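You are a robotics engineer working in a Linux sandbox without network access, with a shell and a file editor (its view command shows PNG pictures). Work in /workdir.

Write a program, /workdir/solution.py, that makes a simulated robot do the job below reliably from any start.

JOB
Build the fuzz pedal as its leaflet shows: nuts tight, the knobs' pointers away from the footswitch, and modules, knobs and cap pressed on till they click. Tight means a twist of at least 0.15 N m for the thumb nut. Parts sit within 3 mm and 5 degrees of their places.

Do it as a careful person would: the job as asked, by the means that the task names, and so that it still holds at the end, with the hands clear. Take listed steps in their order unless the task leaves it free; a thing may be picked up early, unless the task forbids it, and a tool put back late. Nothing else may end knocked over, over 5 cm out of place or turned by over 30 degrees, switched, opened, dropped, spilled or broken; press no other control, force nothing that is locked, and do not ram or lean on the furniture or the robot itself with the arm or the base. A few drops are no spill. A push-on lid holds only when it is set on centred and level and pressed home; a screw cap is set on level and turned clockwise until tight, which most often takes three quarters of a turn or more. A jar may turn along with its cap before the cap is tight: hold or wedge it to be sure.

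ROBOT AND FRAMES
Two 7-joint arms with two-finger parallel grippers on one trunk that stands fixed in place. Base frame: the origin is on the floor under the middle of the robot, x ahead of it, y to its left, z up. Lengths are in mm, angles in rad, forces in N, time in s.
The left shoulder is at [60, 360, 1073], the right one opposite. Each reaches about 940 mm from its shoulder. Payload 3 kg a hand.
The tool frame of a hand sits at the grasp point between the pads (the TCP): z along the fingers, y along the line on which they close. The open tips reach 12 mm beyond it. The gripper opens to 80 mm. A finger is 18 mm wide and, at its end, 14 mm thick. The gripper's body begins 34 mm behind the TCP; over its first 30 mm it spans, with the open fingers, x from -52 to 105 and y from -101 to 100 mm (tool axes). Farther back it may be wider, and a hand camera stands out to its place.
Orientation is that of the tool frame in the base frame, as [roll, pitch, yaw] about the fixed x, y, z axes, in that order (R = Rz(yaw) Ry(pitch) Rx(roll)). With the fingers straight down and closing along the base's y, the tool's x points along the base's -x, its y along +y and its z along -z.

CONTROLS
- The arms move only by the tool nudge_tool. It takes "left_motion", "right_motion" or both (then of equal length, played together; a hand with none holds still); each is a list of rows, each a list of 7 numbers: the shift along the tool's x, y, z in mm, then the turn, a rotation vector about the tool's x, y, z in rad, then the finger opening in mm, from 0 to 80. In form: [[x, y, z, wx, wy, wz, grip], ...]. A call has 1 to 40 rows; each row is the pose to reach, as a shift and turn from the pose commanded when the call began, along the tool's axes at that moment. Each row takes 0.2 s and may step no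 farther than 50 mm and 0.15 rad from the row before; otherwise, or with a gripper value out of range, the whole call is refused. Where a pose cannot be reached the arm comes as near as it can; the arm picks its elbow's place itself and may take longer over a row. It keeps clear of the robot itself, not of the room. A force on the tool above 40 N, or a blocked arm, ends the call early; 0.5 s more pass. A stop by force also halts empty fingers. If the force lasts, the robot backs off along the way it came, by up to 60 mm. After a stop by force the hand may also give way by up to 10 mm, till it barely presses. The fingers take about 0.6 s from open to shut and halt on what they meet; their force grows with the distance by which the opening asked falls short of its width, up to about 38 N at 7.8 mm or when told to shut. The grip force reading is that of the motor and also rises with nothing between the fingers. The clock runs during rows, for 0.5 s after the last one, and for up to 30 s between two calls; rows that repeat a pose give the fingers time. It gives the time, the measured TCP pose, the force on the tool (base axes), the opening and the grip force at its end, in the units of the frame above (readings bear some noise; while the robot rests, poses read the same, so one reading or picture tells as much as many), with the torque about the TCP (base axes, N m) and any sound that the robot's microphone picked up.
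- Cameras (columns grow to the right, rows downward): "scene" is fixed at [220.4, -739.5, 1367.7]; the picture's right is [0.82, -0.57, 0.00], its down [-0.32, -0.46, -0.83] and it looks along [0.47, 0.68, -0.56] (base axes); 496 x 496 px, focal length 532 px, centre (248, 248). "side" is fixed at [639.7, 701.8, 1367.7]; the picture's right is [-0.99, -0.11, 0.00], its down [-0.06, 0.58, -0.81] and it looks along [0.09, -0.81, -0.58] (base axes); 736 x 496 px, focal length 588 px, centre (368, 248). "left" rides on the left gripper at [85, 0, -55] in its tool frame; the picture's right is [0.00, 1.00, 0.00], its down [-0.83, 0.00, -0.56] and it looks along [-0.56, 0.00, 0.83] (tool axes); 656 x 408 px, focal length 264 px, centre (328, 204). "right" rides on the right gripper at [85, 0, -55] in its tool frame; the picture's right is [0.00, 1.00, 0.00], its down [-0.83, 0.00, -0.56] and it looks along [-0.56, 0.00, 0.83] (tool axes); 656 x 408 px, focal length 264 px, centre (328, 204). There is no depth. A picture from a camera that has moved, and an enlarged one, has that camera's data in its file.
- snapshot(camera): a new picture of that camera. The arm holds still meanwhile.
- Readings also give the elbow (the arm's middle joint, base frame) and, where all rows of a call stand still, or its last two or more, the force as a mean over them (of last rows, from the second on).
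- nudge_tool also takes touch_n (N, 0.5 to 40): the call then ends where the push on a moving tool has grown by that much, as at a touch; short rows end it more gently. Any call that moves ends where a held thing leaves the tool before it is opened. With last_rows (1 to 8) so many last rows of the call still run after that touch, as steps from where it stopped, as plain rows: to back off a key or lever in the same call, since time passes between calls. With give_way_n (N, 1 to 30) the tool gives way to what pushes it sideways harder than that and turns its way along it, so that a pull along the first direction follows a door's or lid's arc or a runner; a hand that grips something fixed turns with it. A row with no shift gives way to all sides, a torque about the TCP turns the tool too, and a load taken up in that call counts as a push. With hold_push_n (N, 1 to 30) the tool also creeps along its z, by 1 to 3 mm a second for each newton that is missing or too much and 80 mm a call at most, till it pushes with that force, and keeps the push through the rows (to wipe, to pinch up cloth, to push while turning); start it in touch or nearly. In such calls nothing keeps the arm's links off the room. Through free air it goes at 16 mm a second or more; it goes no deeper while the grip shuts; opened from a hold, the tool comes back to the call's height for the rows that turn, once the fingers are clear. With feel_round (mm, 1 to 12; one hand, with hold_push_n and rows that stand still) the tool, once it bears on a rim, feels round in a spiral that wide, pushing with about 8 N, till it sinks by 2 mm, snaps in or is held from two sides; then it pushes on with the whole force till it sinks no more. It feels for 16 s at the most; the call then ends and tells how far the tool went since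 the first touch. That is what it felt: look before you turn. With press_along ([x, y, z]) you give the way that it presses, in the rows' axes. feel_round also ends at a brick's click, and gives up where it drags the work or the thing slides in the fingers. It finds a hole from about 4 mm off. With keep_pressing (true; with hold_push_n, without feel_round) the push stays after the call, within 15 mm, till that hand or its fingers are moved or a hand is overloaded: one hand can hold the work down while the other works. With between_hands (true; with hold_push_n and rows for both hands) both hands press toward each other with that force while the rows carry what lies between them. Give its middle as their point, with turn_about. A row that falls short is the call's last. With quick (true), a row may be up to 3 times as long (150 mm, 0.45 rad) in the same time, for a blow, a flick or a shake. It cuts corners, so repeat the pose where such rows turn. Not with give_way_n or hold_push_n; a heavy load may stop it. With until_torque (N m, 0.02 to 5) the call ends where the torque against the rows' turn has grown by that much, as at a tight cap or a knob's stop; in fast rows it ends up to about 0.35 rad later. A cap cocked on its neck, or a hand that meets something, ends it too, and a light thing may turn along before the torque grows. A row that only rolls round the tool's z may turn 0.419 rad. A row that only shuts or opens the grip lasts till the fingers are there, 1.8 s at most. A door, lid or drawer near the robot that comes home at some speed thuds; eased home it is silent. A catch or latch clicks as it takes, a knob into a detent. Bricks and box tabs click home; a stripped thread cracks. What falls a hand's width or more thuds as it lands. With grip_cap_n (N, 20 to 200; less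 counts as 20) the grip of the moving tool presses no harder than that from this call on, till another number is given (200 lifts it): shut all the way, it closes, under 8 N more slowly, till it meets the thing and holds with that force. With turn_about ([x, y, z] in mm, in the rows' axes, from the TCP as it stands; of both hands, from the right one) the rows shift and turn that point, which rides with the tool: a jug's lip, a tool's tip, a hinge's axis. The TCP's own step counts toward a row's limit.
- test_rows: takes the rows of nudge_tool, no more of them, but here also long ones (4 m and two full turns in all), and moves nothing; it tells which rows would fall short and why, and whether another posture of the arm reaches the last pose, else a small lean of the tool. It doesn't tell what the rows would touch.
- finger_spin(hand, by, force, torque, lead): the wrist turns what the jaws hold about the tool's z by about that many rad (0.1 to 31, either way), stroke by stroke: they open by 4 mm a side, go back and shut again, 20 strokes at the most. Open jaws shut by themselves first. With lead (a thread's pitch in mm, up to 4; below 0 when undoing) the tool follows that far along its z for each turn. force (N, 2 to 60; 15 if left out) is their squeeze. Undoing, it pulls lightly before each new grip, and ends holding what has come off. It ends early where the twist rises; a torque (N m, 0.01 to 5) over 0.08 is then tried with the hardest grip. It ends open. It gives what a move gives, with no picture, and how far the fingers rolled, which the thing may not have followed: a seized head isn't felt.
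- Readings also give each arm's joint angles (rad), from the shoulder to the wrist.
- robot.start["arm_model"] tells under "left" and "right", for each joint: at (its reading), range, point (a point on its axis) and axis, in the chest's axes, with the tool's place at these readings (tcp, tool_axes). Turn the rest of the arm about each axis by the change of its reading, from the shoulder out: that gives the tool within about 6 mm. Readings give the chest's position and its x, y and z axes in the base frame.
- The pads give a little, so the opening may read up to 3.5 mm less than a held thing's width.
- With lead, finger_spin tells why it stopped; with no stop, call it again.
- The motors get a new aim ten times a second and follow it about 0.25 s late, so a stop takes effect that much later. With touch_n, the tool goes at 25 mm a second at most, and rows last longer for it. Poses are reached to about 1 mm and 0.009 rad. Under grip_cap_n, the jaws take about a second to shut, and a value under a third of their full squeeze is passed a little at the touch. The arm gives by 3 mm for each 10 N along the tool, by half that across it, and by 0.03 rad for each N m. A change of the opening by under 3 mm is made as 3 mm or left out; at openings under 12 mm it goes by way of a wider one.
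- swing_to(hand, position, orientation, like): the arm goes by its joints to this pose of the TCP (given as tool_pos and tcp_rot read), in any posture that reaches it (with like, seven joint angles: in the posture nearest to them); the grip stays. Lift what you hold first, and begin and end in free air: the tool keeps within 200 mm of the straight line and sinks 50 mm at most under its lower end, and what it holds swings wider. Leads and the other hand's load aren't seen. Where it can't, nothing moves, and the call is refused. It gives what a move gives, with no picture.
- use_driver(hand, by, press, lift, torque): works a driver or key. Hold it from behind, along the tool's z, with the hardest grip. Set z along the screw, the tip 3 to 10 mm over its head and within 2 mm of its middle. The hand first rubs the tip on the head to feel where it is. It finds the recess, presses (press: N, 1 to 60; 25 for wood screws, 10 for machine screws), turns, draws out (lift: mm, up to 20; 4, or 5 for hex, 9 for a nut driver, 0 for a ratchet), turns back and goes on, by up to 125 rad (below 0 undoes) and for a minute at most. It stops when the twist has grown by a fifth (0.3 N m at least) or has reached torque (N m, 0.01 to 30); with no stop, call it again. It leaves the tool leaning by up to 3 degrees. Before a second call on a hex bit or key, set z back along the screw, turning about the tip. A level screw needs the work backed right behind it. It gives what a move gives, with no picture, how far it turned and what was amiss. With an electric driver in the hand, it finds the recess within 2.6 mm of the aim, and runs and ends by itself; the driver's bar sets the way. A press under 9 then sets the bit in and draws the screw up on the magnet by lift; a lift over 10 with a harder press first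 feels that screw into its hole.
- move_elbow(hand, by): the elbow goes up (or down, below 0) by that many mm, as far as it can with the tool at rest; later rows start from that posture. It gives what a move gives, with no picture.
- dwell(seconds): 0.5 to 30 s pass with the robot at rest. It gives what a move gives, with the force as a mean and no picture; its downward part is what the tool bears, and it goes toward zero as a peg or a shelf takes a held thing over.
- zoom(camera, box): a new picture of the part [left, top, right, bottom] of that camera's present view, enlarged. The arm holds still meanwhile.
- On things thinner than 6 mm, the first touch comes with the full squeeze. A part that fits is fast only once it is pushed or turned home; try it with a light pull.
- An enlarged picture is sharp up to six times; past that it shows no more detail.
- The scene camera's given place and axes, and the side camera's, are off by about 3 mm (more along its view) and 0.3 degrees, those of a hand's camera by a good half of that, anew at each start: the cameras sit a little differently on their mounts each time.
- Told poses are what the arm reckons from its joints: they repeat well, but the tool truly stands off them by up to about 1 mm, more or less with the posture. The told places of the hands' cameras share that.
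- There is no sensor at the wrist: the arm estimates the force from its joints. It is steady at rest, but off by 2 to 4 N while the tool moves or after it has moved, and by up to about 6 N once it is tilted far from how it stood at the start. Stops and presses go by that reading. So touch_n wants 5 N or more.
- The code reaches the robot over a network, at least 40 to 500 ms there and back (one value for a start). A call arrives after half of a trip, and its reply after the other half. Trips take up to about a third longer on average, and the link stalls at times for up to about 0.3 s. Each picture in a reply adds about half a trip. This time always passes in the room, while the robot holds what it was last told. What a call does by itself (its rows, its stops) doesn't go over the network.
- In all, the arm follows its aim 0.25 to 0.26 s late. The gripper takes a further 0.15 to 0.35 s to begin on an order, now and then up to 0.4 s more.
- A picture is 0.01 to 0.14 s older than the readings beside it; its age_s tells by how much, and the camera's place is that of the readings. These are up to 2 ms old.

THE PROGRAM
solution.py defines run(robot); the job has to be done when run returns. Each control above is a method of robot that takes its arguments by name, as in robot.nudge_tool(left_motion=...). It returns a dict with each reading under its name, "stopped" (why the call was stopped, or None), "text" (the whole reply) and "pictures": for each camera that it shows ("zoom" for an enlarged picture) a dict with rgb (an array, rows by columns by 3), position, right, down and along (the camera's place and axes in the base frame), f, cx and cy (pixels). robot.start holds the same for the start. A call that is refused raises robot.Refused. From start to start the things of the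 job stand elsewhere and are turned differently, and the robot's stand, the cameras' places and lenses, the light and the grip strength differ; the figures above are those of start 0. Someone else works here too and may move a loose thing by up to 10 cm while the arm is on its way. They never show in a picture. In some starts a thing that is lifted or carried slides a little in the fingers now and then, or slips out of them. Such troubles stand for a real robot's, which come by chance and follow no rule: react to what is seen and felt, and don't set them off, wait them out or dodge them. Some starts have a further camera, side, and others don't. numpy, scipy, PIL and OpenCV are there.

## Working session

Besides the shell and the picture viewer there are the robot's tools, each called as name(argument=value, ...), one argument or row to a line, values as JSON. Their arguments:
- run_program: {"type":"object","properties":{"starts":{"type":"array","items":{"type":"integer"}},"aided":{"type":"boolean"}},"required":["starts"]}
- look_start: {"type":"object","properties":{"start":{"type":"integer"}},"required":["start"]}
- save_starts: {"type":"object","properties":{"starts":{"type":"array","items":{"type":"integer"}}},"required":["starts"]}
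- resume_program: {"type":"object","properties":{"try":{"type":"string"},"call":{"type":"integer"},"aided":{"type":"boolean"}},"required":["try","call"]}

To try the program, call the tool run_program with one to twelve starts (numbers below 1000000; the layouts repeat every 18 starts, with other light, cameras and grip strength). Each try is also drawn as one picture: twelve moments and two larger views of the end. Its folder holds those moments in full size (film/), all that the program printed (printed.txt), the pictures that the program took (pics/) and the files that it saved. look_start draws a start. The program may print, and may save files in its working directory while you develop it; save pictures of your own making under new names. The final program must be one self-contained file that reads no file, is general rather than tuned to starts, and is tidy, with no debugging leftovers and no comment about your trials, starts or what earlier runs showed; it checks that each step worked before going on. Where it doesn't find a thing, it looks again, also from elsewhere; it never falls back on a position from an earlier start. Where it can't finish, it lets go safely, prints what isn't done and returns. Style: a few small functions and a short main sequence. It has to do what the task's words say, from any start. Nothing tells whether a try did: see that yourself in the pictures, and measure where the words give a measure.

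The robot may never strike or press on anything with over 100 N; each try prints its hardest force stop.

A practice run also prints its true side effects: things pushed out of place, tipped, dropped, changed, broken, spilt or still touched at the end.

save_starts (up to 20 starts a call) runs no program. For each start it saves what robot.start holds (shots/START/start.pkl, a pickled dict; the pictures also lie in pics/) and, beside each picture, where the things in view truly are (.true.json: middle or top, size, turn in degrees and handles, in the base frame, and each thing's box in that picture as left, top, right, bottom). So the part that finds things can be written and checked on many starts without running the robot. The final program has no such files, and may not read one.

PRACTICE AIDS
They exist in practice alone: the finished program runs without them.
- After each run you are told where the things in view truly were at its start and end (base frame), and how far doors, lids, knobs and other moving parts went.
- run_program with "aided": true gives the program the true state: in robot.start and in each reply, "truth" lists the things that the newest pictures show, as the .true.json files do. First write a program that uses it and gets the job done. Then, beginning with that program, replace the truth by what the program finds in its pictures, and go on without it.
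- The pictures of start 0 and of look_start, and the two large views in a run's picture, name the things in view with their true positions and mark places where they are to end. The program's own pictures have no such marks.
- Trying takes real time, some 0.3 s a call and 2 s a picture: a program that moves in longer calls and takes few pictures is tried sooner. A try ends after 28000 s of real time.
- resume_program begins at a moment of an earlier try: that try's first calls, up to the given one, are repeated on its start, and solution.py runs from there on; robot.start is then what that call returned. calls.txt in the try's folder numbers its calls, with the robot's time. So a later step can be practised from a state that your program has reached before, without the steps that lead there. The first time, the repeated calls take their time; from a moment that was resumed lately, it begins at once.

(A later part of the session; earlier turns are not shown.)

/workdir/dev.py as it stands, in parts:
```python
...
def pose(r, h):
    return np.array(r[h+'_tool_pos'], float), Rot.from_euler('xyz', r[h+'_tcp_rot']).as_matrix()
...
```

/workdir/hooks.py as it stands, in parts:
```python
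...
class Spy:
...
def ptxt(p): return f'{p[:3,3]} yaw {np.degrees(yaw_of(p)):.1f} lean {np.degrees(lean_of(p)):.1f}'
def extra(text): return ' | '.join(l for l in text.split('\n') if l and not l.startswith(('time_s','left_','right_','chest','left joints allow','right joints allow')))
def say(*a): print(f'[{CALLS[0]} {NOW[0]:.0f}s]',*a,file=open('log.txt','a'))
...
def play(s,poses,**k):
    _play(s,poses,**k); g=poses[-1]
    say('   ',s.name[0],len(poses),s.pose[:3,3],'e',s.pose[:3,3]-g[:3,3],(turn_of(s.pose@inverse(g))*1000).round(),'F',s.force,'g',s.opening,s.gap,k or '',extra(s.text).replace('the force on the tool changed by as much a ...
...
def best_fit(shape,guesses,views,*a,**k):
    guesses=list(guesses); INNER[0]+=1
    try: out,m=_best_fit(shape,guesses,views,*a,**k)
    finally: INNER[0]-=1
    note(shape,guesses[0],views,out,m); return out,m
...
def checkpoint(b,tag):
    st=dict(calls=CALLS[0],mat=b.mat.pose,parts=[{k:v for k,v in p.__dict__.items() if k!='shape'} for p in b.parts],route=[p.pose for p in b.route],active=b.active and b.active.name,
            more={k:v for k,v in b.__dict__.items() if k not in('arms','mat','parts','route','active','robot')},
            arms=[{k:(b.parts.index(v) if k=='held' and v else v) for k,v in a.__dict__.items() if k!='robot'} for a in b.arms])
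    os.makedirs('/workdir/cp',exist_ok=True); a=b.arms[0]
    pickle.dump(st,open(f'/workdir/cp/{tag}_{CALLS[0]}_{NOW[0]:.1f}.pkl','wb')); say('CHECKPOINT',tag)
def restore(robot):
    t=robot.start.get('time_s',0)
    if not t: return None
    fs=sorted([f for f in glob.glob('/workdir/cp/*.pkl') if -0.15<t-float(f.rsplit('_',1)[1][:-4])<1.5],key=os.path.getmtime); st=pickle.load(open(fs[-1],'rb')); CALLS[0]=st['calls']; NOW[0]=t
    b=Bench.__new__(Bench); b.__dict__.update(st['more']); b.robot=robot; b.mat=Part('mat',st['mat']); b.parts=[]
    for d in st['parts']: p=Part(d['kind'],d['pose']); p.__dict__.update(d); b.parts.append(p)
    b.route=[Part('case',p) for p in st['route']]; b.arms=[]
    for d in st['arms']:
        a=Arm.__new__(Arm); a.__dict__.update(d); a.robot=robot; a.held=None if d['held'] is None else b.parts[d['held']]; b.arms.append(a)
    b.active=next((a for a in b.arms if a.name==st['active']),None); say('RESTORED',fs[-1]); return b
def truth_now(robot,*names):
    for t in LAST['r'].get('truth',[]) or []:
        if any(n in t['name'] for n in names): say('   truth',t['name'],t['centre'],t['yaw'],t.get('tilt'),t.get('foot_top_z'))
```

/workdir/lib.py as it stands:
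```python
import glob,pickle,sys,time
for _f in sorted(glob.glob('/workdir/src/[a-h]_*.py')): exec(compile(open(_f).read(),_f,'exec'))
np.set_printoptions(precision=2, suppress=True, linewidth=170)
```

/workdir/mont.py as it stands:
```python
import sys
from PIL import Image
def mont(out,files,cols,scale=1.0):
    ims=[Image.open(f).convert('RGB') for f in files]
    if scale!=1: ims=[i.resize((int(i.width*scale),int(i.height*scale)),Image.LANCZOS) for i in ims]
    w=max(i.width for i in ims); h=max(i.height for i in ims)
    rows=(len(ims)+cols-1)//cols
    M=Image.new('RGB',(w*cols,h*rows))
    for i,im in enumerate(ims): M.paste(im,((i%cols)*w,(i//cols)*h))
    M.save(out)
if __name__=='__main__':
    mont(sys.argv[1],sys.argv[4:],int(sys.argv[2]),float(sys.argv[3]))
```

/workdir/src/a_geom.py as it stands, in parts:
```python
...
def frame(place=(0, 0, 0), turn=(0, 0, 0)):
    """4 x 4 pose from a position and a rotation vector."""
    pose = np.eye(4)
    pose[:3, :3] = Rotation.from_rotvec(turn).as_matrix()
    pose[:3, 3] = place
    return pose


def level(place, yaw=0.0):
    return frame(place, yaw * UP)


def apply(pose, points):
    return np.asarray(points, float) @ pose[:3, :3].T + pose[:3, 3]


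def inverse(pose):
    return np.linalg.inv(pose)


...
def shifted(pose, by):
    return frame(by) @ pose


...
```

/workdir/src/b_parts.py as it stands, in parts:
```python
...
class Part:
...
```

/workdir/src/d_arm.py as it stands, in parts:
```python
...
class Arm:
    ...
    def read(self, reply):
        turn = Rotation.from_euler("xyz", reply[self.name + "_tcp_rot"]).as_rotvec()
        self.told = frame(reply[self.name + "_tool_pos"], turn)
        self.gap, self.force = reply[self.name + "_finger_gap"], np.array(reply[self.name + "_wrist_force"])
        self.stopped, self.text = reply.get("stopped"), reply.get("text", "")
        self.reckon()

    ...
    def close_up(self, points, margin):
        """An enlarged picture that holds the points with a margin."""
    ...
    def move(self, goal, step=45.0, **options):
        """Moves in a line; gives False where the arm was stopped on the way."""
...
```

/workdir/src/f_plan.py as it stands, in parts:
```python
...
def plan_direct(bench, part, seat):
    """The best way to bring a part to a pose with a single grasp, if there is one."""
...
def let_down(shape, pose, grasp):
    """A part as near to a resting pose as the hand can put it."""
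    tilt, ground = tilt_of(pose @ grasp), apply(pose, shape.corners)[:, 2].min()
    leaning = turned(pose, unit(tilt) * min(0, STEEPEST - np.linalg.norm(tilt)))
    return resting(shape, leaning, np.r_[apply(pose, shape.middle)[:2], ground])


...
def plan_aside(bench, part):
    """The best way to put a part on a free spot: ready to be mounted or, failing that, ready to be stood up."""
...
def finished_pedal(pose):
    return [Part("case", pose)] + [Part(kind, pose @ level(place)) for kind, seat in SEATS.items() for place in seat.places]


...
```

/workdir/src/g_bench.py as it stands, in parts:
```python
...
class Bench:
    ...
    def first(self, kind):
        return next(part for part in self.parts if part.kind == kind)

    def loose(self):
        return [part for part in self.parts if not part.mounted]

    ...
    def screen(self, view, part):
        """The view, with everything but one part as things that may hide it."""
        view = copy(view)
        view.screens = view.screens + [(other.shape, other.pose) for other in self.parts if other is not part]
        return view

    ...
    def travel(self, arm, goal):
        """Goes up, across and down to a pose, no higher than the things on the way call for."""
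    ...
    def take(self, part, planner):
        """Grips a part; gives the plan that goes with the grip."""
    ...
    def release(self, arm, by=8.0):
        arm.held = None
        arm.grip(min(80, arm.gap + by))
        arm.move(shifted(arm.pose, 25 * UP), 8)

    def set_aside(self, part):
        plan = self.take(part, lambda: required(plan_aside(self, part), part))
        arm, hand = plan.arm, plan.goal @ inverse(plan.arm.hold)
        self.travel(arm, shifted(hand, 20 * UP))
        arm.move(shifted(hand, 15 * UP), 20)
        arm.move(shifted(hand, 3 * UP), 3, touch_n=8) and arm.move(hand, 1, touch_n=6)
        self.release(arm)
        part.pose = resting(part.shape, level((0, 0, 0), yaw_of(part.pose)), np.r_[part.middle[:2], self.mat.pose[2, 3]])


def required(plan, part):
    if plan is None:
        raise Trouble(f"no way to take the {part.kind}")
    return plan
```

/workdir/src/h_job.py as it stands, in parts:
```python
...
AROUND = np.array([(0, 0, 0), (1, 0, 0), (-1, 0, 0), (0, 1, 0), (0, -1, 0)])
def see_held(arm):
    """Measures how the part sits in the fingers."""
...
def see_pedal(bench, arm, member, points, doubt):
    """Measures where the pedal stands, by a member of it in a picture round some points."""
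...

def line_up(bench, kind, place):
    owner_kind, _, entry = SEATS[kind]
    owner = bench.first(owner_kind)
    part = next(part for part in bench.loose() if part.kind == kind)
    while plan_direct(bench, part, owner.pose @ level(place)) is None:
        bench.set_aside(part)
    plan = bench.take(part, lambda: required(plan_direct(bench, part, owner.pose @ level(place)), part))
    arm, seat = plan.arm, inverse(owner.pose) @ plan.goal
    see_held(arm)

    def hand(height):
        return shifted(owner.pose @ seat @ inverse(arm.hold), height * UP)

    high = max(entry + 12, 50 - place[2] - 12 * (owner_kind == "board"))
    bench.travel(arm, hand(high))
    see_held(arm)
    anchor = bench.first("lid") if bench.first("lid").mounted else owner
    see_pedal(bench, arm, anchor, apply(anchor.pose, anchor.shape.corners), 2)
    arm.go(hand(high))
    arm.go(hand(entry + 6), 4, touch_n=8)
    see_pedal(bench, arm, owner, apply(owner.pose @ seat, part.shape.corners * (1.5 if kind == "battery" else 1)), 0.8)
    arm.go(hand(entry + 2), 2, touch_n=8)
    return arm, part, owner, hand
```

```bash
cd /workdir; python - <<'E'
s=open('/workdir/src/g_bench.py').read()
a=s.index('    def set_aside'); b=s.index('def required')
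s=s[:a]+'''    def set_aside(self, part):
        plan = self.take(part, lambda: required(plan_aside(self, part), part))
        arm = plan.arm
        hand = let_down(part.shape, plan.goal, inverse(arm.hold)) @ inverse(arm.hold)
        self.travel(arm, shifted(hand, 12 * UP))
        arm.move(shifted(hand, 10 * UP))
        arm.move(shifted(hand, 3 * UP), 3, touch_n=9) and arm.move(shifted(hand, -3 * UP), 1, touch_n=7)
        self.release(arm)
        part.pose = plan.goal


'''+s[b:]
open('/workdir/src/g_bench.py','w').write(s)
s=open('/workdir/src/h_job.py').read()
a=s.index('def line_up')
s=s[:a]+'''def line_up(bench, kind, place):
    owner_kind, _, entry = SEATS[kind]
    owner = bench.first(owner_kind)
    part = next(part for part in bench.loose() if part.kind == kind)
    seat = level(np.subtract(place, SEATS["board"].places[0] if owner_kind == "board" else 0))
    while plan_direct(bench, part, owner.pose @ seat) is None:
        bench.set_aside(part)
    plan = bench.take(part, lambda: required(plan_direct(bench, part, owner.pose @ seat), part))
    arm, seat = plan.arm, inverse(owner.pose) @ plan.goal
    see_held(arm)

    def hand(height):
        return shifted(owner.pose @ seat @ inverse(arm.hold), height * UP)

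    high = max(entry + 12, 50 - place[2])
    bench.travel(arm, hand(high))
    see_held(arm)
    anchor = bench.first("lid") if bench.first("lid").mounted else owner
    see_pedal(bench, arm, anchor, apply(anchor.pose, anchor.shape.corners), 2)
    arm.go(hand(high))
    arm.go(hand(entry + 6), 4, touch_n=8)
    see_pedal(bench, arm, owner, apply(owner.pose @ seat, part.shape.corners * (1.5 if kind == "battery" else 1)), 0.8)
    arm.go(hand(entry + 2), 2, touch_n=8)
    return arm, part, owner, hand
'''
open('/workdir/src/h_job.py','w').write(s)
s=open('/workdir/hooks.py').read()
s=s.replace("[p.pose for p in b.route]","[(p.kind,p.pose) for p in b.reserved]").replace("'route','active'","'reserved','active'").replace("b.route=[Part('case',p) for p in st['route']]","b.reserved=[Part(*p) for p in st['route']]")
open('/workdir/hooks.py','w').write(s)
E
cat > solution.py <<'E'
exec(open('/workdir/lib.py').read()); exec(open('/workdir/hooks.py').read())
def settle(b,arm,part,owner,by):
    b.release(arm,by); arm.go(shifted(arm.pose,20*UP)); part.mounted=True
    see_pedal(b,arm,owner,apply(owner.pose,owner.shape.corners),1.5); v=b.screen(arm.close_up(apply(part.pose,part.shape.corners),8),part)
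    part.pose,m=best_fit(part.shape,[shifted(part.pose,w) for w in AROUND],[v],[2,2,2,.02,.02,.05]); say('REL',ptxt(inverse(owner.pose)@part.pose))
    truth_now(0,'module'); checkpoint(b,part.kind)
def run(robot):
    robot=Spy(robot); b=restore(robot); L,R=b.arms
    b.first('battery').pose=b.first('case').pose@level(SEATS['battery'][1][0]); b.reserved=finished_pedal(b.first('case').pose)
    for kind in ('red','yellow'):
        arm,part,owner,hand=line_up(b,kind,SEATS[kind][1][0]); checkpoint(b,kind+'over'); truth_now(0,'module')
        arm.move(hand(-1),.5,touch_n=6); say('LEFT',arm.pose[:3,3]-hand(0)[:3,3])
        for f in (10,15,20,25,30):
            arm.play([arm.pose]*8,hold_push_n=f); say('LEFT',arm.pose[:3,3]-hand(0)[:3,3])
            if 'click' in arm.text: break
        settle(b,arm,part,owner,4)
E
```

```text
(no output)
```

resume_program(
  try="015_start2",
  call=124,
  aided=true,
)

```text
start 2: the program ran to its end; ended at 401 s after 108 calls; force stops 1, the hardest at 40 N; side effects: none; picture: runs/016_start2/film.png
truly, at the start (base frame, mm): nine volt battery middle [641.0, 305.0, 757.0], turned 154.0 degrees; circuit board middle [788.0, 346.0, 770.0], turned 110.0 degrees; pedal lid middle [823.0, -259.0, 767.0], turned -90.0 degrees; red clipping module middle [635.0, 156.0, 754.0], turned -32.0 degrees; yellow clipping module middle [751.0, 203.0, 754.0], turned 68.0 degrees; thumb nut middle [684.0, -250.0, 754.0], turned 94.0 degrees; thumb nut middle [620.0, -59.0, 754.0], turned 123.0 degrees; pedal knob middle [610.0, -124.0, 756.0], turned -173.0 degrees; pedal knob middle [719.0, -140.0, 756.0], turned 162.0 degrees; pedal knob middle [734.0, -379.0, 756.0], turned -146.0 degrees; footswitch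 cap middle [612.0, -351.0, 754.0], turned -56.0 degrees; pedal board middle [753.0, -14.0, 748.0], turned -90.0 degrees; pedal case middle [808.0, -14.0, 776.0], turned -90.0 degrees
truly, at the end (base frame, mm): nine volt battery middle [662.0, 40.0, 763.0], turned -90.0 degrees; circuit board middle [694.0, 1.0, 782.0], turned -90.0 degrees; pedal lid middle [823.0, -260.0, 767.0], turned -90.0 degrees; red clipping module middle [709.0, 22.0, 771.0], turned -90.0 degrees; yellow clipping module middle [709.0, -20.0, 771.0], turned -90.0 degrees; thumb nut middle [684.0, -250.0, 754.0], turned 94.0 degrees; thumb nut middle [601.0, -84.0, 754.0], turned 101.0 degrees; pedal knob middle [610.0, -124.0, 756.0], turned -173.0 degrees; pedal knob middle [719.0, -140.0, 756.0], turned 162.0 degrees; pedal knob middle [734.0, -379.0, 756.0], turned -146.0 degrees; footswitch cap middle [612.0, -351.0, 754.0], turned -56.0 degrees; pedal case middle [692.0, 2.0, 776.0], turned -90.0 degrees; pedal board middle [753.0, -15.0, 748.0], turned -90.0 degrees; pedal leaflet middle [1084.0, 33.0, 873.0], turned -96.0 degrees
```

```bash
cd /workdir; cut -c1-330 runs/016_start2/log.txt | sed 's/left_//g' | awk 'NR>1' | grep -v "e \[.*F \[.*g [0-9.]* [0-9.]*  $" 
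```

```text
[126 211s]   fit red 1 m 1.00 [630.7  147.96 752.62] yaw 58.1 lean 90.1 d [-0.59 -1.57 -1.85] [-0.    0.1  -1.95]
[128 214s]     l 6 [638.65 160.59 783.36] e [ 0.31  0.41 -0.2 ] [-0.  2.  0.] F [ 0.  -1.2  0.8] g 22.0 21.2 {'touch_n': 10} 
[129 214s]   fit red 2 m 1.00 [630.54 147.86 752.49] yaw 58.2 lean 90.3 d [-0.16 -0.1  -0.17] [-0.19  0.16  0.05]
[130 216s]     l 5 [638.47 160.54 775.11] e [ 0.27  0.43 -0.27] [ 4. -1. -1.] F [-0.1 -1.   1.1] g 22.0 21.2 {'touch_n': 8} 
[131 218s]     l 6 [638.67 160.24 763.51] e [0.47 0.13 0.13] [ 4. -1. -1.] F [-0.5 -1.3  1.9] g 22.0 21.2 {'touch_n': 8} 
[136 230s]     l 5 [625.57 153.34 770.01] e [-0.5   0.24 -0.19] [ 1. -0.  3.] F [ 0.5 -1.6  0.7] g 0.0 14.9 {'touch_n': 9} 
[137 232s]     l 8 [625.27 153.24 765.81] e [-0.8   0.14  1.61] [ 1. -0.  3.] F [ 0.8 -2.   1.9] g 0.0 14.9 {'touch_n': 7} stopped in row 7 (left hand): TOUCH; 's line, as far along as the tool got
[143 244s]   fit red 1 m 1.00 [630.32 151.4  746.88] yaw 160.1 lean 0.1 d [ 1.12 -0.53 -1.53] [ 0.01 -0.06 -4.92]
[145 248s]     l 6 [630.66 151.36 787.11] e [ 0.36 -0.04  0.23] [ 0.  1. -3.] F [0.3 0.4 0.3] g 22.0 22.9 {'touch_n': 10} 
[146 248s]   fit red 2 m 1.00 [630.18 151.4  747.19] yaw 160.2 lean 0.2 d [-0.16  0.01  0.31] [-0.03 -0.12  0.1 ]
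[147 250s]     l 5 [629.85 151.03 779.32] e [-0.26 -0.38  0.13] [1. 3. 4.] F [0.2 0.  0.8] g 22.0 22.9 {'touch_n': 8} 
[148 252s]     l 7 [630.15 151.23 767.12] e [ 0.04 -0.18 -0.07] [1. 3. 4.] F [-0.4 -0.1  0.5] g 22.0 22.9 {'touch_n': 8} 
[150 254s]   fit red 1 m 1.00 [629.84 151.62 747.11] yaw 160.2 lean 2.5 d [ 0.15  0.09 -0.2 ] [ 0.88  2.37 -0.21]
[153 258s]   fit red 1 m 1.00 [706.33  22.69 810.51] yaw -180.0 lean 0.8 d [-0.06  0.08  0.01] [-0.02  0.57  0.18]
[154 258s]   fit board 1 m 0.78 [690.68   3.02 758.91] yaw -0.0 lean 0.0 d [-0.24  0.55  0.23] [ 0.03 -0.03  0.02]
[156 263s]     l 9 [705.91  23.71 792.1 ] e [-0.15 -0.08  0.19] [3. 2. 2.] F [-0.2 -0.2  1.8] g 0.0 15.0 {'touch_n': 8} 
[157 263s]   fit board 1 m 0.89 [690.44   3.08 758.78] yaw -0.2 lean 0.1 d [-0.24  0.04 -0.14] [ 0.05 -0.01 -0.11]
[158 266s]     l 5 [706.17  23.66 787.64] e [ 0.31 -0.15 -0.13] [2. 2. 4.] F [-0.9 -1.   1.6] g 0.0 15.0 {'touch_n': 8} 
[158 266s] CHECKPOINT redover
[158 266s]    truth red clipping module [707.0, 23.0, 778.0] -90.0 177 [769.0, 788.0]
[158 266s]    truth yellow clipping module [751.0, 203.0, 754.0] 68.0 90 [748.0, 760.0]
[159 270s]     l 18 [705.97  24.36 780.44] e [0.11 0.55 0.67] [-3. -2. -2.] F [-0.6  0.3  4.8] g 0.0 15.0 {'touch_n': 6} 
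[159 270s] LEFT [ 0.11  0.55 -0.33]
[160 273s]     l 8 [705.97  24.26 780.04] e [ 0.  -0.1 -0.4] [ 0.  2. -0.] F [-1.6  0.9 10.1] g 0.0 15.0 {'hold_push_n': 10} 
[160 273s] LEFT [ 0.11  0.45 -0.73]
[161 275s]     l 8 [706.17  23.86 779.64] e [ 0.2 -0.4 -0.4] [ 0. -0. -2.] F [-3.2  1.6 14.9] g 0.0 15.0 {'hold_push_n': 15} 
[161 275s] LEFT [ 0.31  0.05 -1.13]
[162 277s]     l 8 [706.67  23.46 779.44] e [ 0.5 -0.4 -0.2] [-2.  0. -0.] F [-4.7  4.2 20.4] g 0.0 15.0 {'hold_push_n': 20} 
[162 277s] LEFT [ 0.81 -0.35 -1.33]
[163 279s]     l 8 [707.67  22.96 778.84] e [ 1.  -0.5 -0.6] [-0. -4.  1.] F [-6.9  5.7 24.2] g 0.0 15.0 {'hold_push_n': 25} 
[163 279s] LEFT [ 1.81 -0.85 -1.93]
[164 282s]     l 8 [708.17  22.66 778.94] e [ 0.5 -0.3  0.1] [-0. -3.  0.] F [-2.   2.2  5.7] g 0.0 15.0 {'hold_push_n': 30} stops so far: 1, the hardest at 40 N | stopped in row 8 (left hand): the force on the tool passed its limit at 40 N (the readings are from after the stop); the commanded pose is now the measured one
[164 282s] LEFT [ 2.31 -1.15 -1.83]
[165 284s]     l 2 [708.07  22.66 779.24] e [-0.1  0.   0.3] [ 0.  1. -0.] F [-0.1 -0.9  1.1] g 19.0 19.0  stops so far: 1, the hardest at 40 N
[166 285s]     l 6 [708.47  22.26 803.24] e [ 0.4 -0.4 -1. ] [ 0. -0.  0.] F [-0.1 -0.2  0.9] g 19.0 19.0  stops so far: 1, the hardest at 40 N
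[167 287s]     l 3 [708.07  22.46 822.74] e [-0.4  0.2 -0.5] [ 0. -0.  0.] F [ 0.1  0.6 -0.2] g 19.0 19.0  stops so far: 1, the hardest at 40 N
[168 287s]   fit board 1 m 0.76 [691.62   2.53 758.86] yaw -0.3 lean 0.0 d [ 1.16 -0.56  0.09] [ 0.01 -0.03 -0.18]
[169 287s]   fit red 1 m 1.00 [707.99  22.92 760.73] yaw -179.9 lean 0.5 d [-2.22  0.71  1.87] [ 0.25 -0.07  0.58]
[169 287s] REL [16.26 20.49  1.85] yaw -179.6 lean 0.5
[169 287s]    truth red clipping module [708.0, 22.0, 771.0] -90.0 180 [762.0, 781.0]
[169 287s]    truth yellow clipping module [751.0, 203.0, 754.0] 68.0 90 [748.0, 760.0]
[169 287s] CHECKPOINT red
[170 290s]     l 3 [708.34  22.33 822.58] e [ 0.1   0.   -0.99] [-0. -0.  0.] F [-0.1  0.6  0. ] g 25.0 25.0  stops so far: 1, the hardest at 40 N
[171 294s]     l 17 [753.04 202.13 829.88] e [-0.16  0.17 -0.31] [-3. -2.  0.] F [1.  0.4 0.8] g 25.0 25.0  stops so far: 1, the hardest at 40 N
[172 294s]   fit yellow 1 m 0.94 [742.85 207.65 753.61] yaw 81.8 lean 91.0 d [-0.59 -1.46 -2.97] [13.72 -4.44 -1.13]
[173 297s]     l 4 [752.2  203.21 809.08] e [0.81 0.25 0.2 ] [-3. -5.  2.] F [1.1 0.1 0.9] g 25.0 25.0  stops so far: 1, the hardest at 40 N
[174 299s]     l 6 [751.7  203.11 783.28] e [ 0.31  0.15 -0.6 ] [-2. -3.  2.] F [ 0.3 -0.3  1.5] g 25.0 25.0 {'touch_n': 10} stops so far: 1, the hardest at 40 N
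[175 299s]   fit yellow 2 m 0.92 [742.69 207.03 752.77] yaw 86.1 lean 89.9 d [-0.12 -0.52 -0.66] [ 2.98 -2.44  0.55]
[176 301s]     l 5 [751.29 201.61 775.17] e [ 0.45 -0.28  0.03] [-2.  5.  1.] F [ 0.2 -0.6  0.7] g 25.0 25.0 {'touch_n': 8} stops so far: 1, the hardest at 40 N
[177 303s]     l 7 [750.79 201.71 762.67] e [-0.05 -0.18 -0.47] [ 2. -2.  0.] F [ 1.5  0.  -0.4] g 25.0 25.0 {'touch_n': 8} stops so far: 1, the hardest at 40 N
[178 304s]     l 2 [750.79 201.71 762.67] e [0. 0. 0.] [-0.  0. -0.] F [ 1.6  0.  -0.4] g 0.0 18.0  stops so far: 1, the hardest at 40 N
[179 305s]     l 4 [750.69 201.71 782.27] e [-0.1  0.  -0.5] [-0.  0. -0.] F [-0.4 -0.6 -1.5] g 0.0 18.0  stops so far: 1, the hardest at 40 N
[180 307s]     l 4 [723.99 193.71 782.87] e [-0.45 -0.26  0.1 ] [3. 0. 0.] F [-0.3 -1.  -0.7] g 0.0 18.0  stops so far: 1, the hardest at 40 N
[181 308s]     l 3 [724.39 194.11 778.07] e [-0.05  0.14 -0.21] [ 3. -1.  0.] F [-0.6 -1.2  0.3] g 0.0 18.0  stops so far: 1, the hardest at 40 N
[182 310s]     l 5 [724.49 194.31 771.67] e [0.05 0.34 0.39] [ 3. -1.  0.] F [ 0.5 -1.3  1.3] g 0.0 18.0 {'touch_n': 9} stops so far: 1, the hardest at 40 N
[183 312s]     l 9 [724.39 193.61 764.97] e [-0.05 -0.36 -0.31] [ 3. -1.  0.] F [ 1.1 -1.8  1.3] g 0.0 18.0 {'touch_n': 7} stops so far: 1, the hardest at 40 N
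[184 314s]     l 2 [724.39 193.61 764.97] e [0. 0. 0.] [ 0. -0.  0.] F [ 1.3 -1.9  1.5] g 26.0 26.0  stops so far: 1, the hardest at 40 N
[185 316s]     l 6 [724.79 193.71 790.07] e [0.4 0.1 0.1] [ 0. -0.  0.] F [ 0.6 -0.8  1.5] g 26.0 26.0  stops so far: 1, the hardest at 40 N
[186 317s]     l 3 [724.69 193.91 794.37] e [-0.1   0.2   0.11] [0. 1. 0.] F [ 0.8 -0.2  0.4] g 18.1 18.0  stops so far: 1, the hardest at 40 N
[187 321s]     l 17 [718.59 193.41 834.77] e [-0.05  0.07 -0.11] [-4. -1. -2.] F [ 1.6 -1.1  0.1] g 18.1 18.0  stops so far: 1, the hardest at 40 N
[188 321s]   fit yellow 1 m 0.99 [733.37 192.5  753.47] yaw 166.8 lean 90.1 d [ 0.98 -0.09 -1.01] [-0.03 -0.1   1.78]
[189 323s]     l 5 [720.04 195.72 807.83] e [ 0.11  0.06 -0.2 ] [-0.  4. -0.] F [ 0.7 -0.4  0.5] g 22.0 22.0  stops so far: 1, the hardest at 40 N
[190 325s]     l 6 [719.54 195.42 782.63] e [-0.39 -0.24 -0.4 ] [-0.  4. -0.] F [ 2.3  0.3 -0.9] g 22.0 22.0 {'touch_n': 10} stops so far: 1, the hardest at 40 N
[191 325s]   fit yellow 2 m 1.00 [733.98 192.38 752.78] yaw 166.6 lean 90.4 d [ 0.62 -0.07 -0.73] [-0.15 -0.24 -0.3 ]
[192 327s]     l 5 [720.24 195.3  774.17] e [-0.28 -0.33 -0.11] [5. 1. 6.] F [ 1.9 -1.1 -0.1] g 22.0 22.0 {'touch_n': 8} stops so far: 1, the hardest at 40 N
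[193 329s]     l 6 [720.64 195.3  762.17] e [ 0.12 -0.33 -0.11] [-3. -2. -3.] F [ 1.  -0.5  1.3] g 22.0 22.0 {'touch_n': 8} stops so far: 1, the hardest at 40 N
[194 330s]     l 2 [720.64 195.3  762.17] e [0. 0. 0.] [-0.  0.  0.] F [ 1.1 -0.3  1.4] g 0.0 14.9  stops so far: 1, the hardest at 40 N
[195 332s]     l 5 [720.74 195.8  798.17] e [0.1  0.5  0.08] [-0.  0.  0.] F [2.  0.9 0.9] g 0.0 14.9  stops so far: 1, the hardest at 40 N
[196 337s]     l 20 [718.04 196.6  798.67] e [ 0.18 -0.05  0.56] [-0.  4. -1.] F [ 0.1 -1.6  1.6] g 0.0 14.9  stops so far: 1, the hardest at 40 N
[197 339s]     l 9 [716.74 196.8  797.87] e [-0.12 -0.15 -0.22] [-5.  1.  2.] F [ 2.5 -1.9  0.3] g 0.0 14.9  stops so far: 1, the hardest at 40 N
[198 340s]     l 3 [717.24 196.8  776.27] e [ 0.38 -0.15  0.07] [-2. -7.  2.] F [ 0.3 -0.9  0.9] g 0.0 14.9  stops so far: 1, the hardest at 40 N
[199 342s]     l 5 [717.04 196.9  769.47] e [ 0.18 -0.05  0.27] [-2. -7.  2.] F [-0.1  0.   0.8] g 0.0 14.9 {'touch_n': 9} stops so far: 1, the hardest at 40 N
[200 345s]     l 9 [717.04 197.2  763.47] e [0.18 0.25 0.27] [4. 4. 2.] F [-0.3 -1.  -0.2] g 0.0 14.9 {'touch_n': 7} stops so far: 1, the hardest at 40 N
[201 346s]     l 2 [717.04 197.2  763.47] e [0. 0. 0.] [-1.  0. -1.] F [-0.2 -0.8 -0.1] g 22.9 22.9  stops so far: 1, the hardest at 40 N
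[202 348s]     l 6 [716.84 197.2  788.27] e [-0.2  0.  -0.2] [ 1. -0.  1.] F [ 2.1 -0.3 -0.7] g 22.9 22.9  stops so far: 1, the hardest at 40 N
[203 349s]     l 3 [716.74 197.5  796.97] e [-0.1   0.3   0.17] [-0. -0. -0.] F [ 1.3  0.  -0.1] g 22.0 22.9  stops so far: 1, the hardest at 40 N
[204 354s]     l 20 [722.04 195.3  821.27] e [ 0.12 -0.57  0.01] [-0.  1. -2.] F [ 0.9 -0.2  0.4] g 22.0 22.9  stops so far: 1, the hardest at 40 N
[205 357s]     l 12 [724.44 195.5  833.87] e [-0.07  0.45  0.46] [ 4. -6. -1.] F [ 0.6 -0.2  0.3] g 22.0 22.9  stops so far: 1, the hardest at 40 N
[206 357s]   fit yellow 1 m 1.00 [721.77 196.15 746.11] yaw 165.7 lean 0.1 d [ 1.04 -0.56 -2.3 ] [ 0.07 -0.09  0.74]
[207 359s]     l 3 [721.6  196.5  810.77] e [-0.14  0.38 -0.33] [ 2.  4. -5.] F [ 1.2 -0.7  2.1] g 22.0 22.9  stops so far: 1, the hardest at 40 N
[208 361s]     l 6 [721.8  196.1  786.07] e [ 0.06 -0.02 -0.03] [ 2.  2. -5.] F [ 0.1 -2.4  1.1] g 22.0 22.9 {'touch_n': 10} stops so far: 1, the hardest at 40 N
[209 361s]   fit yellow 2 m 1.00 [721.67 196.1  746.21] yaw 165.9 lean 0.1 d [-0.09 -0.04  0.1 ] [-0.04  0.05  0.15]
[210 363s]     l 5 [722.11 195.87 778.62] e [ 0.45 -0.22  0.42] [-5. -2.  3.] F [ 1.  -2.1  0.6] g 22.0 22.9 {'touch_n': 8} stops so far: 1, the hardest at 40 N
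[211 365s]     l 7 [721.71 195.77 766.52] e [ 0.05 -0.32  0.32] [-5. -2.  3.] F [ 1.1 -1.7  1. ] g 22.0 22.9 {'touch_n': 8} stops so far: 1, the hardest at 40 N
[212 367s]     l 2 [721.71 195.77 766.52] e [0. 0. 0.] [0. 0. 0.] F [ 0.9 -1.6  1.1] g 0.0 15.0  stops so far: 1, the hardest at 40 N
[213 367s]   fit yellow 1 m 1.00 [721.61 195.94 746.52] yaw 165.9 lean 0.8 d [-0.38  0.21 -0.13] [ 0.25  0.91 -0.11]
[214 369s]     l 6 [722.4  195.47 822.25] e [ 0.3  -0.3  -0.53] [-0.  0.  0.] F [ 0.5 -0.9 -0.5] g 0.0 15.0  stops so far: 1, the hardest at 40 N
[215 371s]     l 7 [707.4  -18.83 822.25] e [-0.33 -0.15 -0.53] [ 2.  0. -4.] F [ 0.3 -0.9 -0.1] g 0.0 15.0  stops so far: 1, the hardest at 40 N
[216 371s]   fit yellow 1 m 0.99 [706.92 -18.27 802.3 ] yaw 179.4 lean 0.3 d [-0.24  0.05  0.16] [-0.04  0.32 -0.07]
[217 371s]   fit board 1 m 0.73 [691.57   2.57 758.92] yaw -0.3 lean 0.0 d [-0.05  0.03  0.06] [ 0.02 -0.01  0.01]
[218 374s]     l 3 [707.84 -18.5  816.68] e [-0.03  0.2  -0.22] [ 2.  5. -5.] F [ 0.7 -1.3  1. ] g 0.0 15.0  stops so far: 1, the hardest at 40 N
[219 377s]     l 9 [707.64 -18.8  791.28] e [-0.23 -0.1  -0.42] [ 6. -2.  3.] F [ 0.9 -1.8  0.2] g 0.0 15.0 {'touch_n': 8} stops so far: 1, the hardest at 40 N
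[220 377s]   fit board 1 m 0.88 [691.56   2.41 758.49] yaw -0.3 lean 0.1 d [-0.   -0.18 -0.43] [0.06 0.02 0.01]
[221 379s]     l 4 [707.45 -18.39 787.14] e [-0.43  0.48 -0.1 ] [ 2. -3.  3.] F [ 0.6 -1.2  0.2] g 0.0 15.0 {'touch_n': 8} stops so far: 1, the hardest at 40 N
[221 379s] CHECKPOINT yellowover
[221 379s]    truth red clipping module [708.0, 22.0, 771.0] -90.0 180 [762.0, 781.0]
[221 379s]    truth yellow clipping module [707.0, -19.0, 778.0] -90.0 179 [769.0, 788.0]
[222 382s]     l 18 [707.55 -18.69 784.84] e [-0.33  0.18  5.6 ] [ 4. -3.  3.] F [ 0.6 -1.4  0.4] g 0.0 15.0 {'touch_n': 6} stops so far: 1, the hardest at 40 N | stopped in row 12 (left hand): TOUCH; 's line, as far along as the tool got
[222 382s] LEFT [-0.33  0.18  4.6 ]
[223 385s]     l 8 [708.35 -18.69 778.84] e [ 0.8  0.  -6. ] [-2. -1. -0.] F [ 0.4 -2.3  8. ] g 0.0 15.0 {'hold_push_n': 10} stops so far: 1, the hardest at 40 N
[223 385s] LEFT [ 0.47  0.18 -1.4 ]
[224 387s]     l 8 [708.65 -18.79 778.44] e [ 0.3 -0.1 -0.4] [-3. -2.  1.] F [-2.5  0.5 16.6] g 0.0 15.0 {'hold_push_n': 15} stops so far: 1, the hardest at 40 N
[224 387s] LEFT [ 0.77  0.08 -1.8 ]
[225 389s]     l 8 [709.15 -19.29 778.24] e [ 0.5 -0.5 -0.2] [-6.  4.  1.] F [-4.4  0.8 20. ] g 0.0 15.0 {'hold_push_n': 20} stops so far: 1, the hardest at 40 N
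[225 389s] LEFT [ 1.27 -0.42 -2.  ]
[226 392s]     l 8 [709.65 -19.49 778.14] e [ 0.5 -0.2 -0.1] [-0. -0. -1.] F [-7.6  4.1 24.5] g 0.0 15.0 {'hold_push_n': 25} stops so far: 1, the hardest at 40 N
[226 392s] LEFT [ 1.77 -0.62 -2.1 ]
[227 394s]     l 8 [709.95 -19.59 777.84] e [ 0.3 -0.1 -0.3] [-3. -3.  0.] F [-7.7  3.7 28.7] g 0.0 15.1 {'hold_push_n': 30} stops so far: 1, the hardest at 40 N
[227 394s] LEFT [ 2.07 -0.72 -2.4 ]
[228 396s]     l 2 [710.35 -18.29 776.74] e [ 0.4  1.3 -1.1] [-11.  -1.  -2.] F [-8.6  6.5 28.4] g 19.1 18.0  stops so far: 1, the hardest at 40 N
[229 398s]     l 6 [709.75 -18.39 786.74] e [ -0.6  -0.1 -15. ] [ 0.  2. -0.] F [ 0.6 -1.6  0.7] g 19.1 19.1  stops so far: 1, the hardest at 40 N
[230 399s]     l 3 [709.15 -18.89 806.64] e [-0.6 -0.5 -0.1] [ 0.  0. -0.] F [ 0.5 -0.3  1.6] g 19.1 19.1  stops so far: 1, the hardest at 40 N
[231 399s]   fit board 1 m 0.77 [692.82   1.75 758.68] yaw -0.0 lean 0.0 d [ 1.25 -0.66  0.19] [ 0.01 -0.01  0.28]
[232 399s]   fit yellow 1 m 1.00 [709.94 -19.02 759.53] yaw 179.8 lean 0.1 d [-1.01  1.06  1.45] [ 0.68  0.2  -0.4 ]
[232 399s] REL [ 17.14 -20.75   0.84] yaw 179.8 lean 0.1
[232 399s]    truth red clipping module [709.0, 22.0, 771.0] -90.0 180 [762.0, 781.0]
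[232 399s]    truth yellow clipping module [709.0, -20.0, 771.0] -90.0 180 [762.0, 781.0]
[232 399s] CHECKPOINT yellow
```

```bash
cd /workdir; P=runs/016_start2/pics; ls $P | grep png | tr '\n' ' '; O=runs/016_start2/o; python mont.py v/m.jpg 3 0.75 $O/0129* $O/0143* $O/0146* $O/0157* $O/0169* $O/0172* $O/0175* $O/0191* $O/0209*
```

```text
153_zoom.png 156_zoom.png 159_zoom.png 175_zoom.png 178_zoom.png 182_zoom.png 186_zoom.png 187_zoom.png 190_zoom.png 203_zoom.png 204_zoom.png 207_zoom.png 210_zoom.png 225_zoom.png 228_zoom.png 245_zoom.png 248_zoom.png 252_zoom.png 255_zoom.png 256_zoom.png 260_zoom.png 272_zoom.png 273_zoom.png 
```

View /workdir/v/m.jpg

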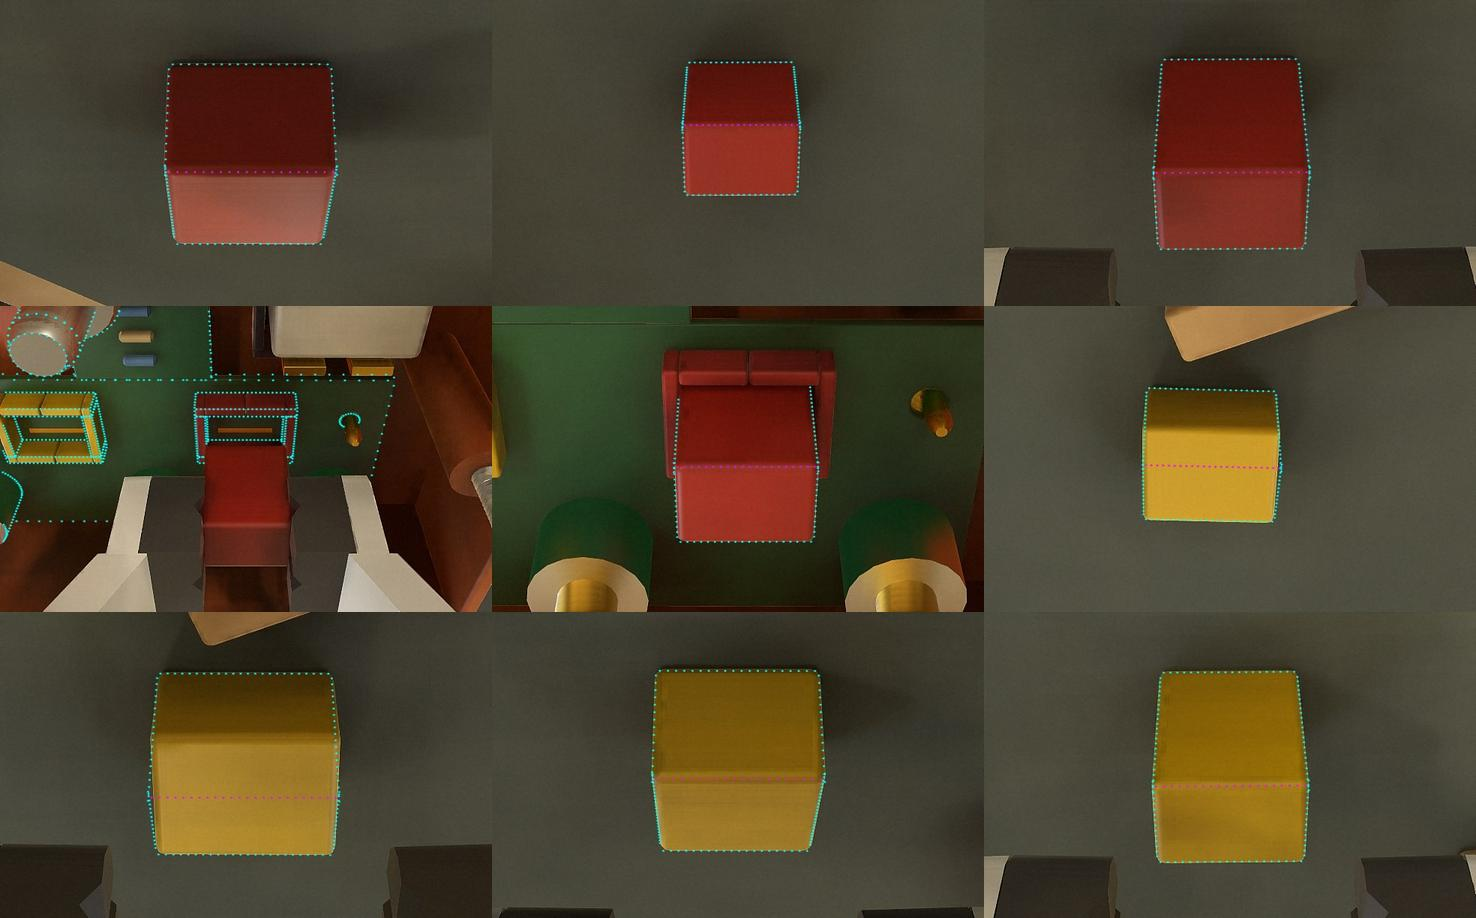

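```bash
cd /workdir; cat > solution.py <<'E'
exec(open('/workdir/lib.py').read()); exec(open('/workdir/hooks.py').read())
def settle(b,arm,part,owner,by):
    b.release(arm,by); arm.go(shifted(arm.pose,20*UP)); part.mounted=True
    see_pedal(b,arm,owner,apply(owner.pose,owner.shape.corners),1.5); v=b.screen(arm.close_up(apply(part.pose,part.shape.corners),8),part)
    part.pose,m=best_fit(part.shape,[shifted(part.pose,w) for w in AROUND],[v],[2,2,2,.02,.02,.05]); say('REL',ptxt(inverse(owner.pose)@part.pose))
    truth_now(0,'module'); checkpoint(b,part.kind)
def run(robot):
    global stand_ups
    robot=Spy(robot); b=restore(robot); L,R=b.arms
    b.first('battery').pose=b.first('case').pose@level(SEATS['battery'][1][0]); b.reserved=finished_pedal(b.first('case').pose)
    red=b.first('red'); pl=plan_aside(b,red); up=(inverse(pl.goal)@np.r_[UP,0])[2]; say('UP',up)
    _su=stand_ups
    def stand_ups(b,p,r): return (q for q in _su(b,p,r) if q.goal[2,2]*up<0)
    for kind in ('red',):
        arm,part,owner,hand=line_up(b,kind,SEATS[kind][1][0]); checkpoint(b,kind+'over'); truth_now(0,'module')
        arm.move(hand(-1),.5,touch_n=6); say('LEFT',arm.pose[:3,3]-hand(0)[:3,3]); say(arm.text)
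        for i in range(9):
            arm.slack=frame(); arm.play([arm.pose@frame((0,0,1))]*2); say('LEFT',arm.pose[:3,3]-hand(0)[:3,3])
            if 'click' in arm.text or arm.force[2]>28: break
        say(arm.text,list(LAST['r'])); arm.slack=frame(); arm.play([arm.pose@frame((0,0,-0.25*arm.force[2]))]*2)
        settle(b,arm,part,owner,4)
E
python - <<'E'
s=open('/workdir/hooks.py').read()
s=s.replace("'left joints allow',","'stops so far','left joints allow',")
open('/workdir/hooks.py','w').write(s)
E
```

```text
(no output)
```

resume_program(
  try="015_start2",
  call=124,
  aided=true,
)

```text
start 2: the program crashed; ended at 20630 s after 10565 calls; force stops 0; side effects: none; picture: runs/017_start2/film.png
truly, at the start (base frame, mm): nine volt battery middle [641.0, 305.0, 757.0], turned 154.0 degrees; circuit board middle [788.0, 346.0, 770.0], turned 110.0 degrees; pedal lid middle [823.0, -259.0, 767.0], turned -90.0 degrees; red clipping module middle [635.0, 156.0, 754.0], turned -32.0 degrees; yellow clipping module middle [751.0, 203.0, 754.0], turned 68.0 degrees; thumb nut middle [684.0, -250.0, 754.0], turned 94.0 degrees; thumb nut middle [620.0, -59.0, 754.0], turned 123.0 degrees; pedal knob middle [610.0, -124.0, 756.0], turned -173.0 degrees; pedal knob middle [719.0, -140.0, 756.0], turned 162.0 degrees; pedal knob middle [734.0, -379.0, 756.0], turned -146.0 degrees; footswitch cap middle [612.0, -351.0, 754.0], turned -56.0 degrees; pedal board middle [753.0, -14.0, 748.0], turned -90.0 degrees; pedal case middle [808.0, -14.0, 776.0], turned -90.0 degrees
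truly, at the end (base frame, mm): nine volt battery middle [662.0, 40.0, 763.0], turned -91.0 degrees; circuit board middle [692.0, 3.0, 782.0], turned -91.0 degrees; pedal lid middle [822.0, -258.0, 767.0], turned -90.0 degrees; red clipping module middle [636.0, 149.0, 754.0], turned -110.0 degrees; yellow clipping module middle [752.0, 203.0, 754.0], turned 67.0 degrees; thumb nut middle [684.0, -250.0, 754.0], turned 94.0 degrees; thumb nut middle [601.0, -84.0, 754.0], turned 101.0 degrees; pedal knob middle [610.0, -124.0, 756.0], turned -173.0 degrees; pedal knob middle [719.0, -140.0, 756.0], turned 162.0 degrees; pedal knob middle [734.0, -379.0, 756.0], turned -146.0 degrees; footswitch cap middle [612.0, -351.0, 754.0], turned -56.0 degrees; pedal case middle [691.0, 3.0, 776.0], turned -91.0 degrees; pedal board middle [754.0, -14.0, 748.0], turned -90.0 degrees
Traceback (most recent call last):
  File "solution.py", line 15, in run
    arm,part,owner,hand=line_up(b,kind,SEATS[kind][1][0]); checkpoint(b,kind+'over'); truth_now(0,'module')
                        ~~~~~~~^^^^^^^^^^^^^^^^^^^^^^^^^^
  File "/workdir/src/h_job.py", line 35, in line_up
    plan = bench.take(part, lambda: required(plan_direct(bench, part, owner.pose @ seat), part))
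  File "/workdir/src/g_bench.py", line 107, in take
    plan, high = self.approach(part, planner)
                 ~~~~~~~~~~~~~^^^^^^^^^^^^^^^
  File "/workdir/src/g_bench.py", line 100, in approach
    plan = planner()
  File "/workdir/src/h_job.py", line 35, in <lambda>
    plan = bench.take(part, lambda: required(plan_direct(bench, part, owner.pose @ seat), part))
                                    ~~~~~~~~^^^^^^^^^^^^^^^^^^^^^^^^^^^^^^^^^^^^^^^^^^^^^^^^^^^
  File "/workdir/src/g_bench.py", line 141, in required
    raise Trouble(f"no way to take the {part.kind}")
<run_path>.Trouble: no way to take the red
```

```bash
cd /workdir; grep -v "e \[.*F \[" runs/017_start2/log.txt | head -12 | cut -c1-200; du -sh runs/017_start2; O=runs/017_start2/o; python mont.py v/m.jpg 3 0.75 $(ls $O/0* | head -6)
```

```text
[124 207s] RESTORED /workdir/cp/board_124_205.9.pkl
[124 207s] UP 1.0
[126 211s]   fit red 1 m 1.00 [630.47 148.46 752.57] yaw 58.2 lean 90.0 d [-0.74 -0.95 -1.88] [ 0.08  0.08 -1.91]
[129 215s]   fit red 2 m 1.00 [630.65 148.62 753.02] yaw 58.2 lean 89.9 d [0.18 0.16 0.45] [0.04 0.02 0.01]
[142 241s]   fit red 1 m 1.00 [642.65 145.72 752.66] yaw 159.8 lean 90.1 d [ 2.1  -1.26 -1.82] [ 0.   -0.12 -5.15]
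[145 246s]   fit red 2 m 0.75 [641.39 146.31 753.71] yaw 159.5 lean 90.1 d [-1.25  0.63  1.05] [ 0.1  -0.02 -0.25]
[158 272s]   fit red 1 m 1.00 [632.04 140.82 752.64] yaw 70.2 lean 90.0 d [-0.55 -1.69 -1.82] [ 0.05  0.05 -4.89]
[161 277s]   fit red 2 m 0.94 [632.15 141.48 753.1 ] yaw 70.5 lean 89.8 d [0.07 0.68 0.49] [ 0.13 -0.    0.28]
[174 303s]   fit red 1 m 1.00 [644.27 145.81 752.65] yaw 159.6 lean 90.1 d [ 1.52 -1.1  -1.84] [ 0.01 -0.16 -5.38]
[177 308s]   fit red 2 m 0.97 [644.04 145.96 752.68] yaw 159.2 lean 90.1 d [-0.22  0.18  0.05] [ 0.13  0.04 -0.22]
[190 333s]   fit red 1 m 1.00 [631.78 139.84 752.6 ] yaw 70.6 lean 90.0 d [-0.5  -1.61 -1.87] [-0.04  0.05 -4.46]
[193 338s]   fit red 2 m 0.84 [631.67 139.74 752.48] yaw 70.6 lean 90.2 d [-0.1  -0.1  -0.14] [-0.07  0.11 -0.02]
450M	runs/017_start2
```

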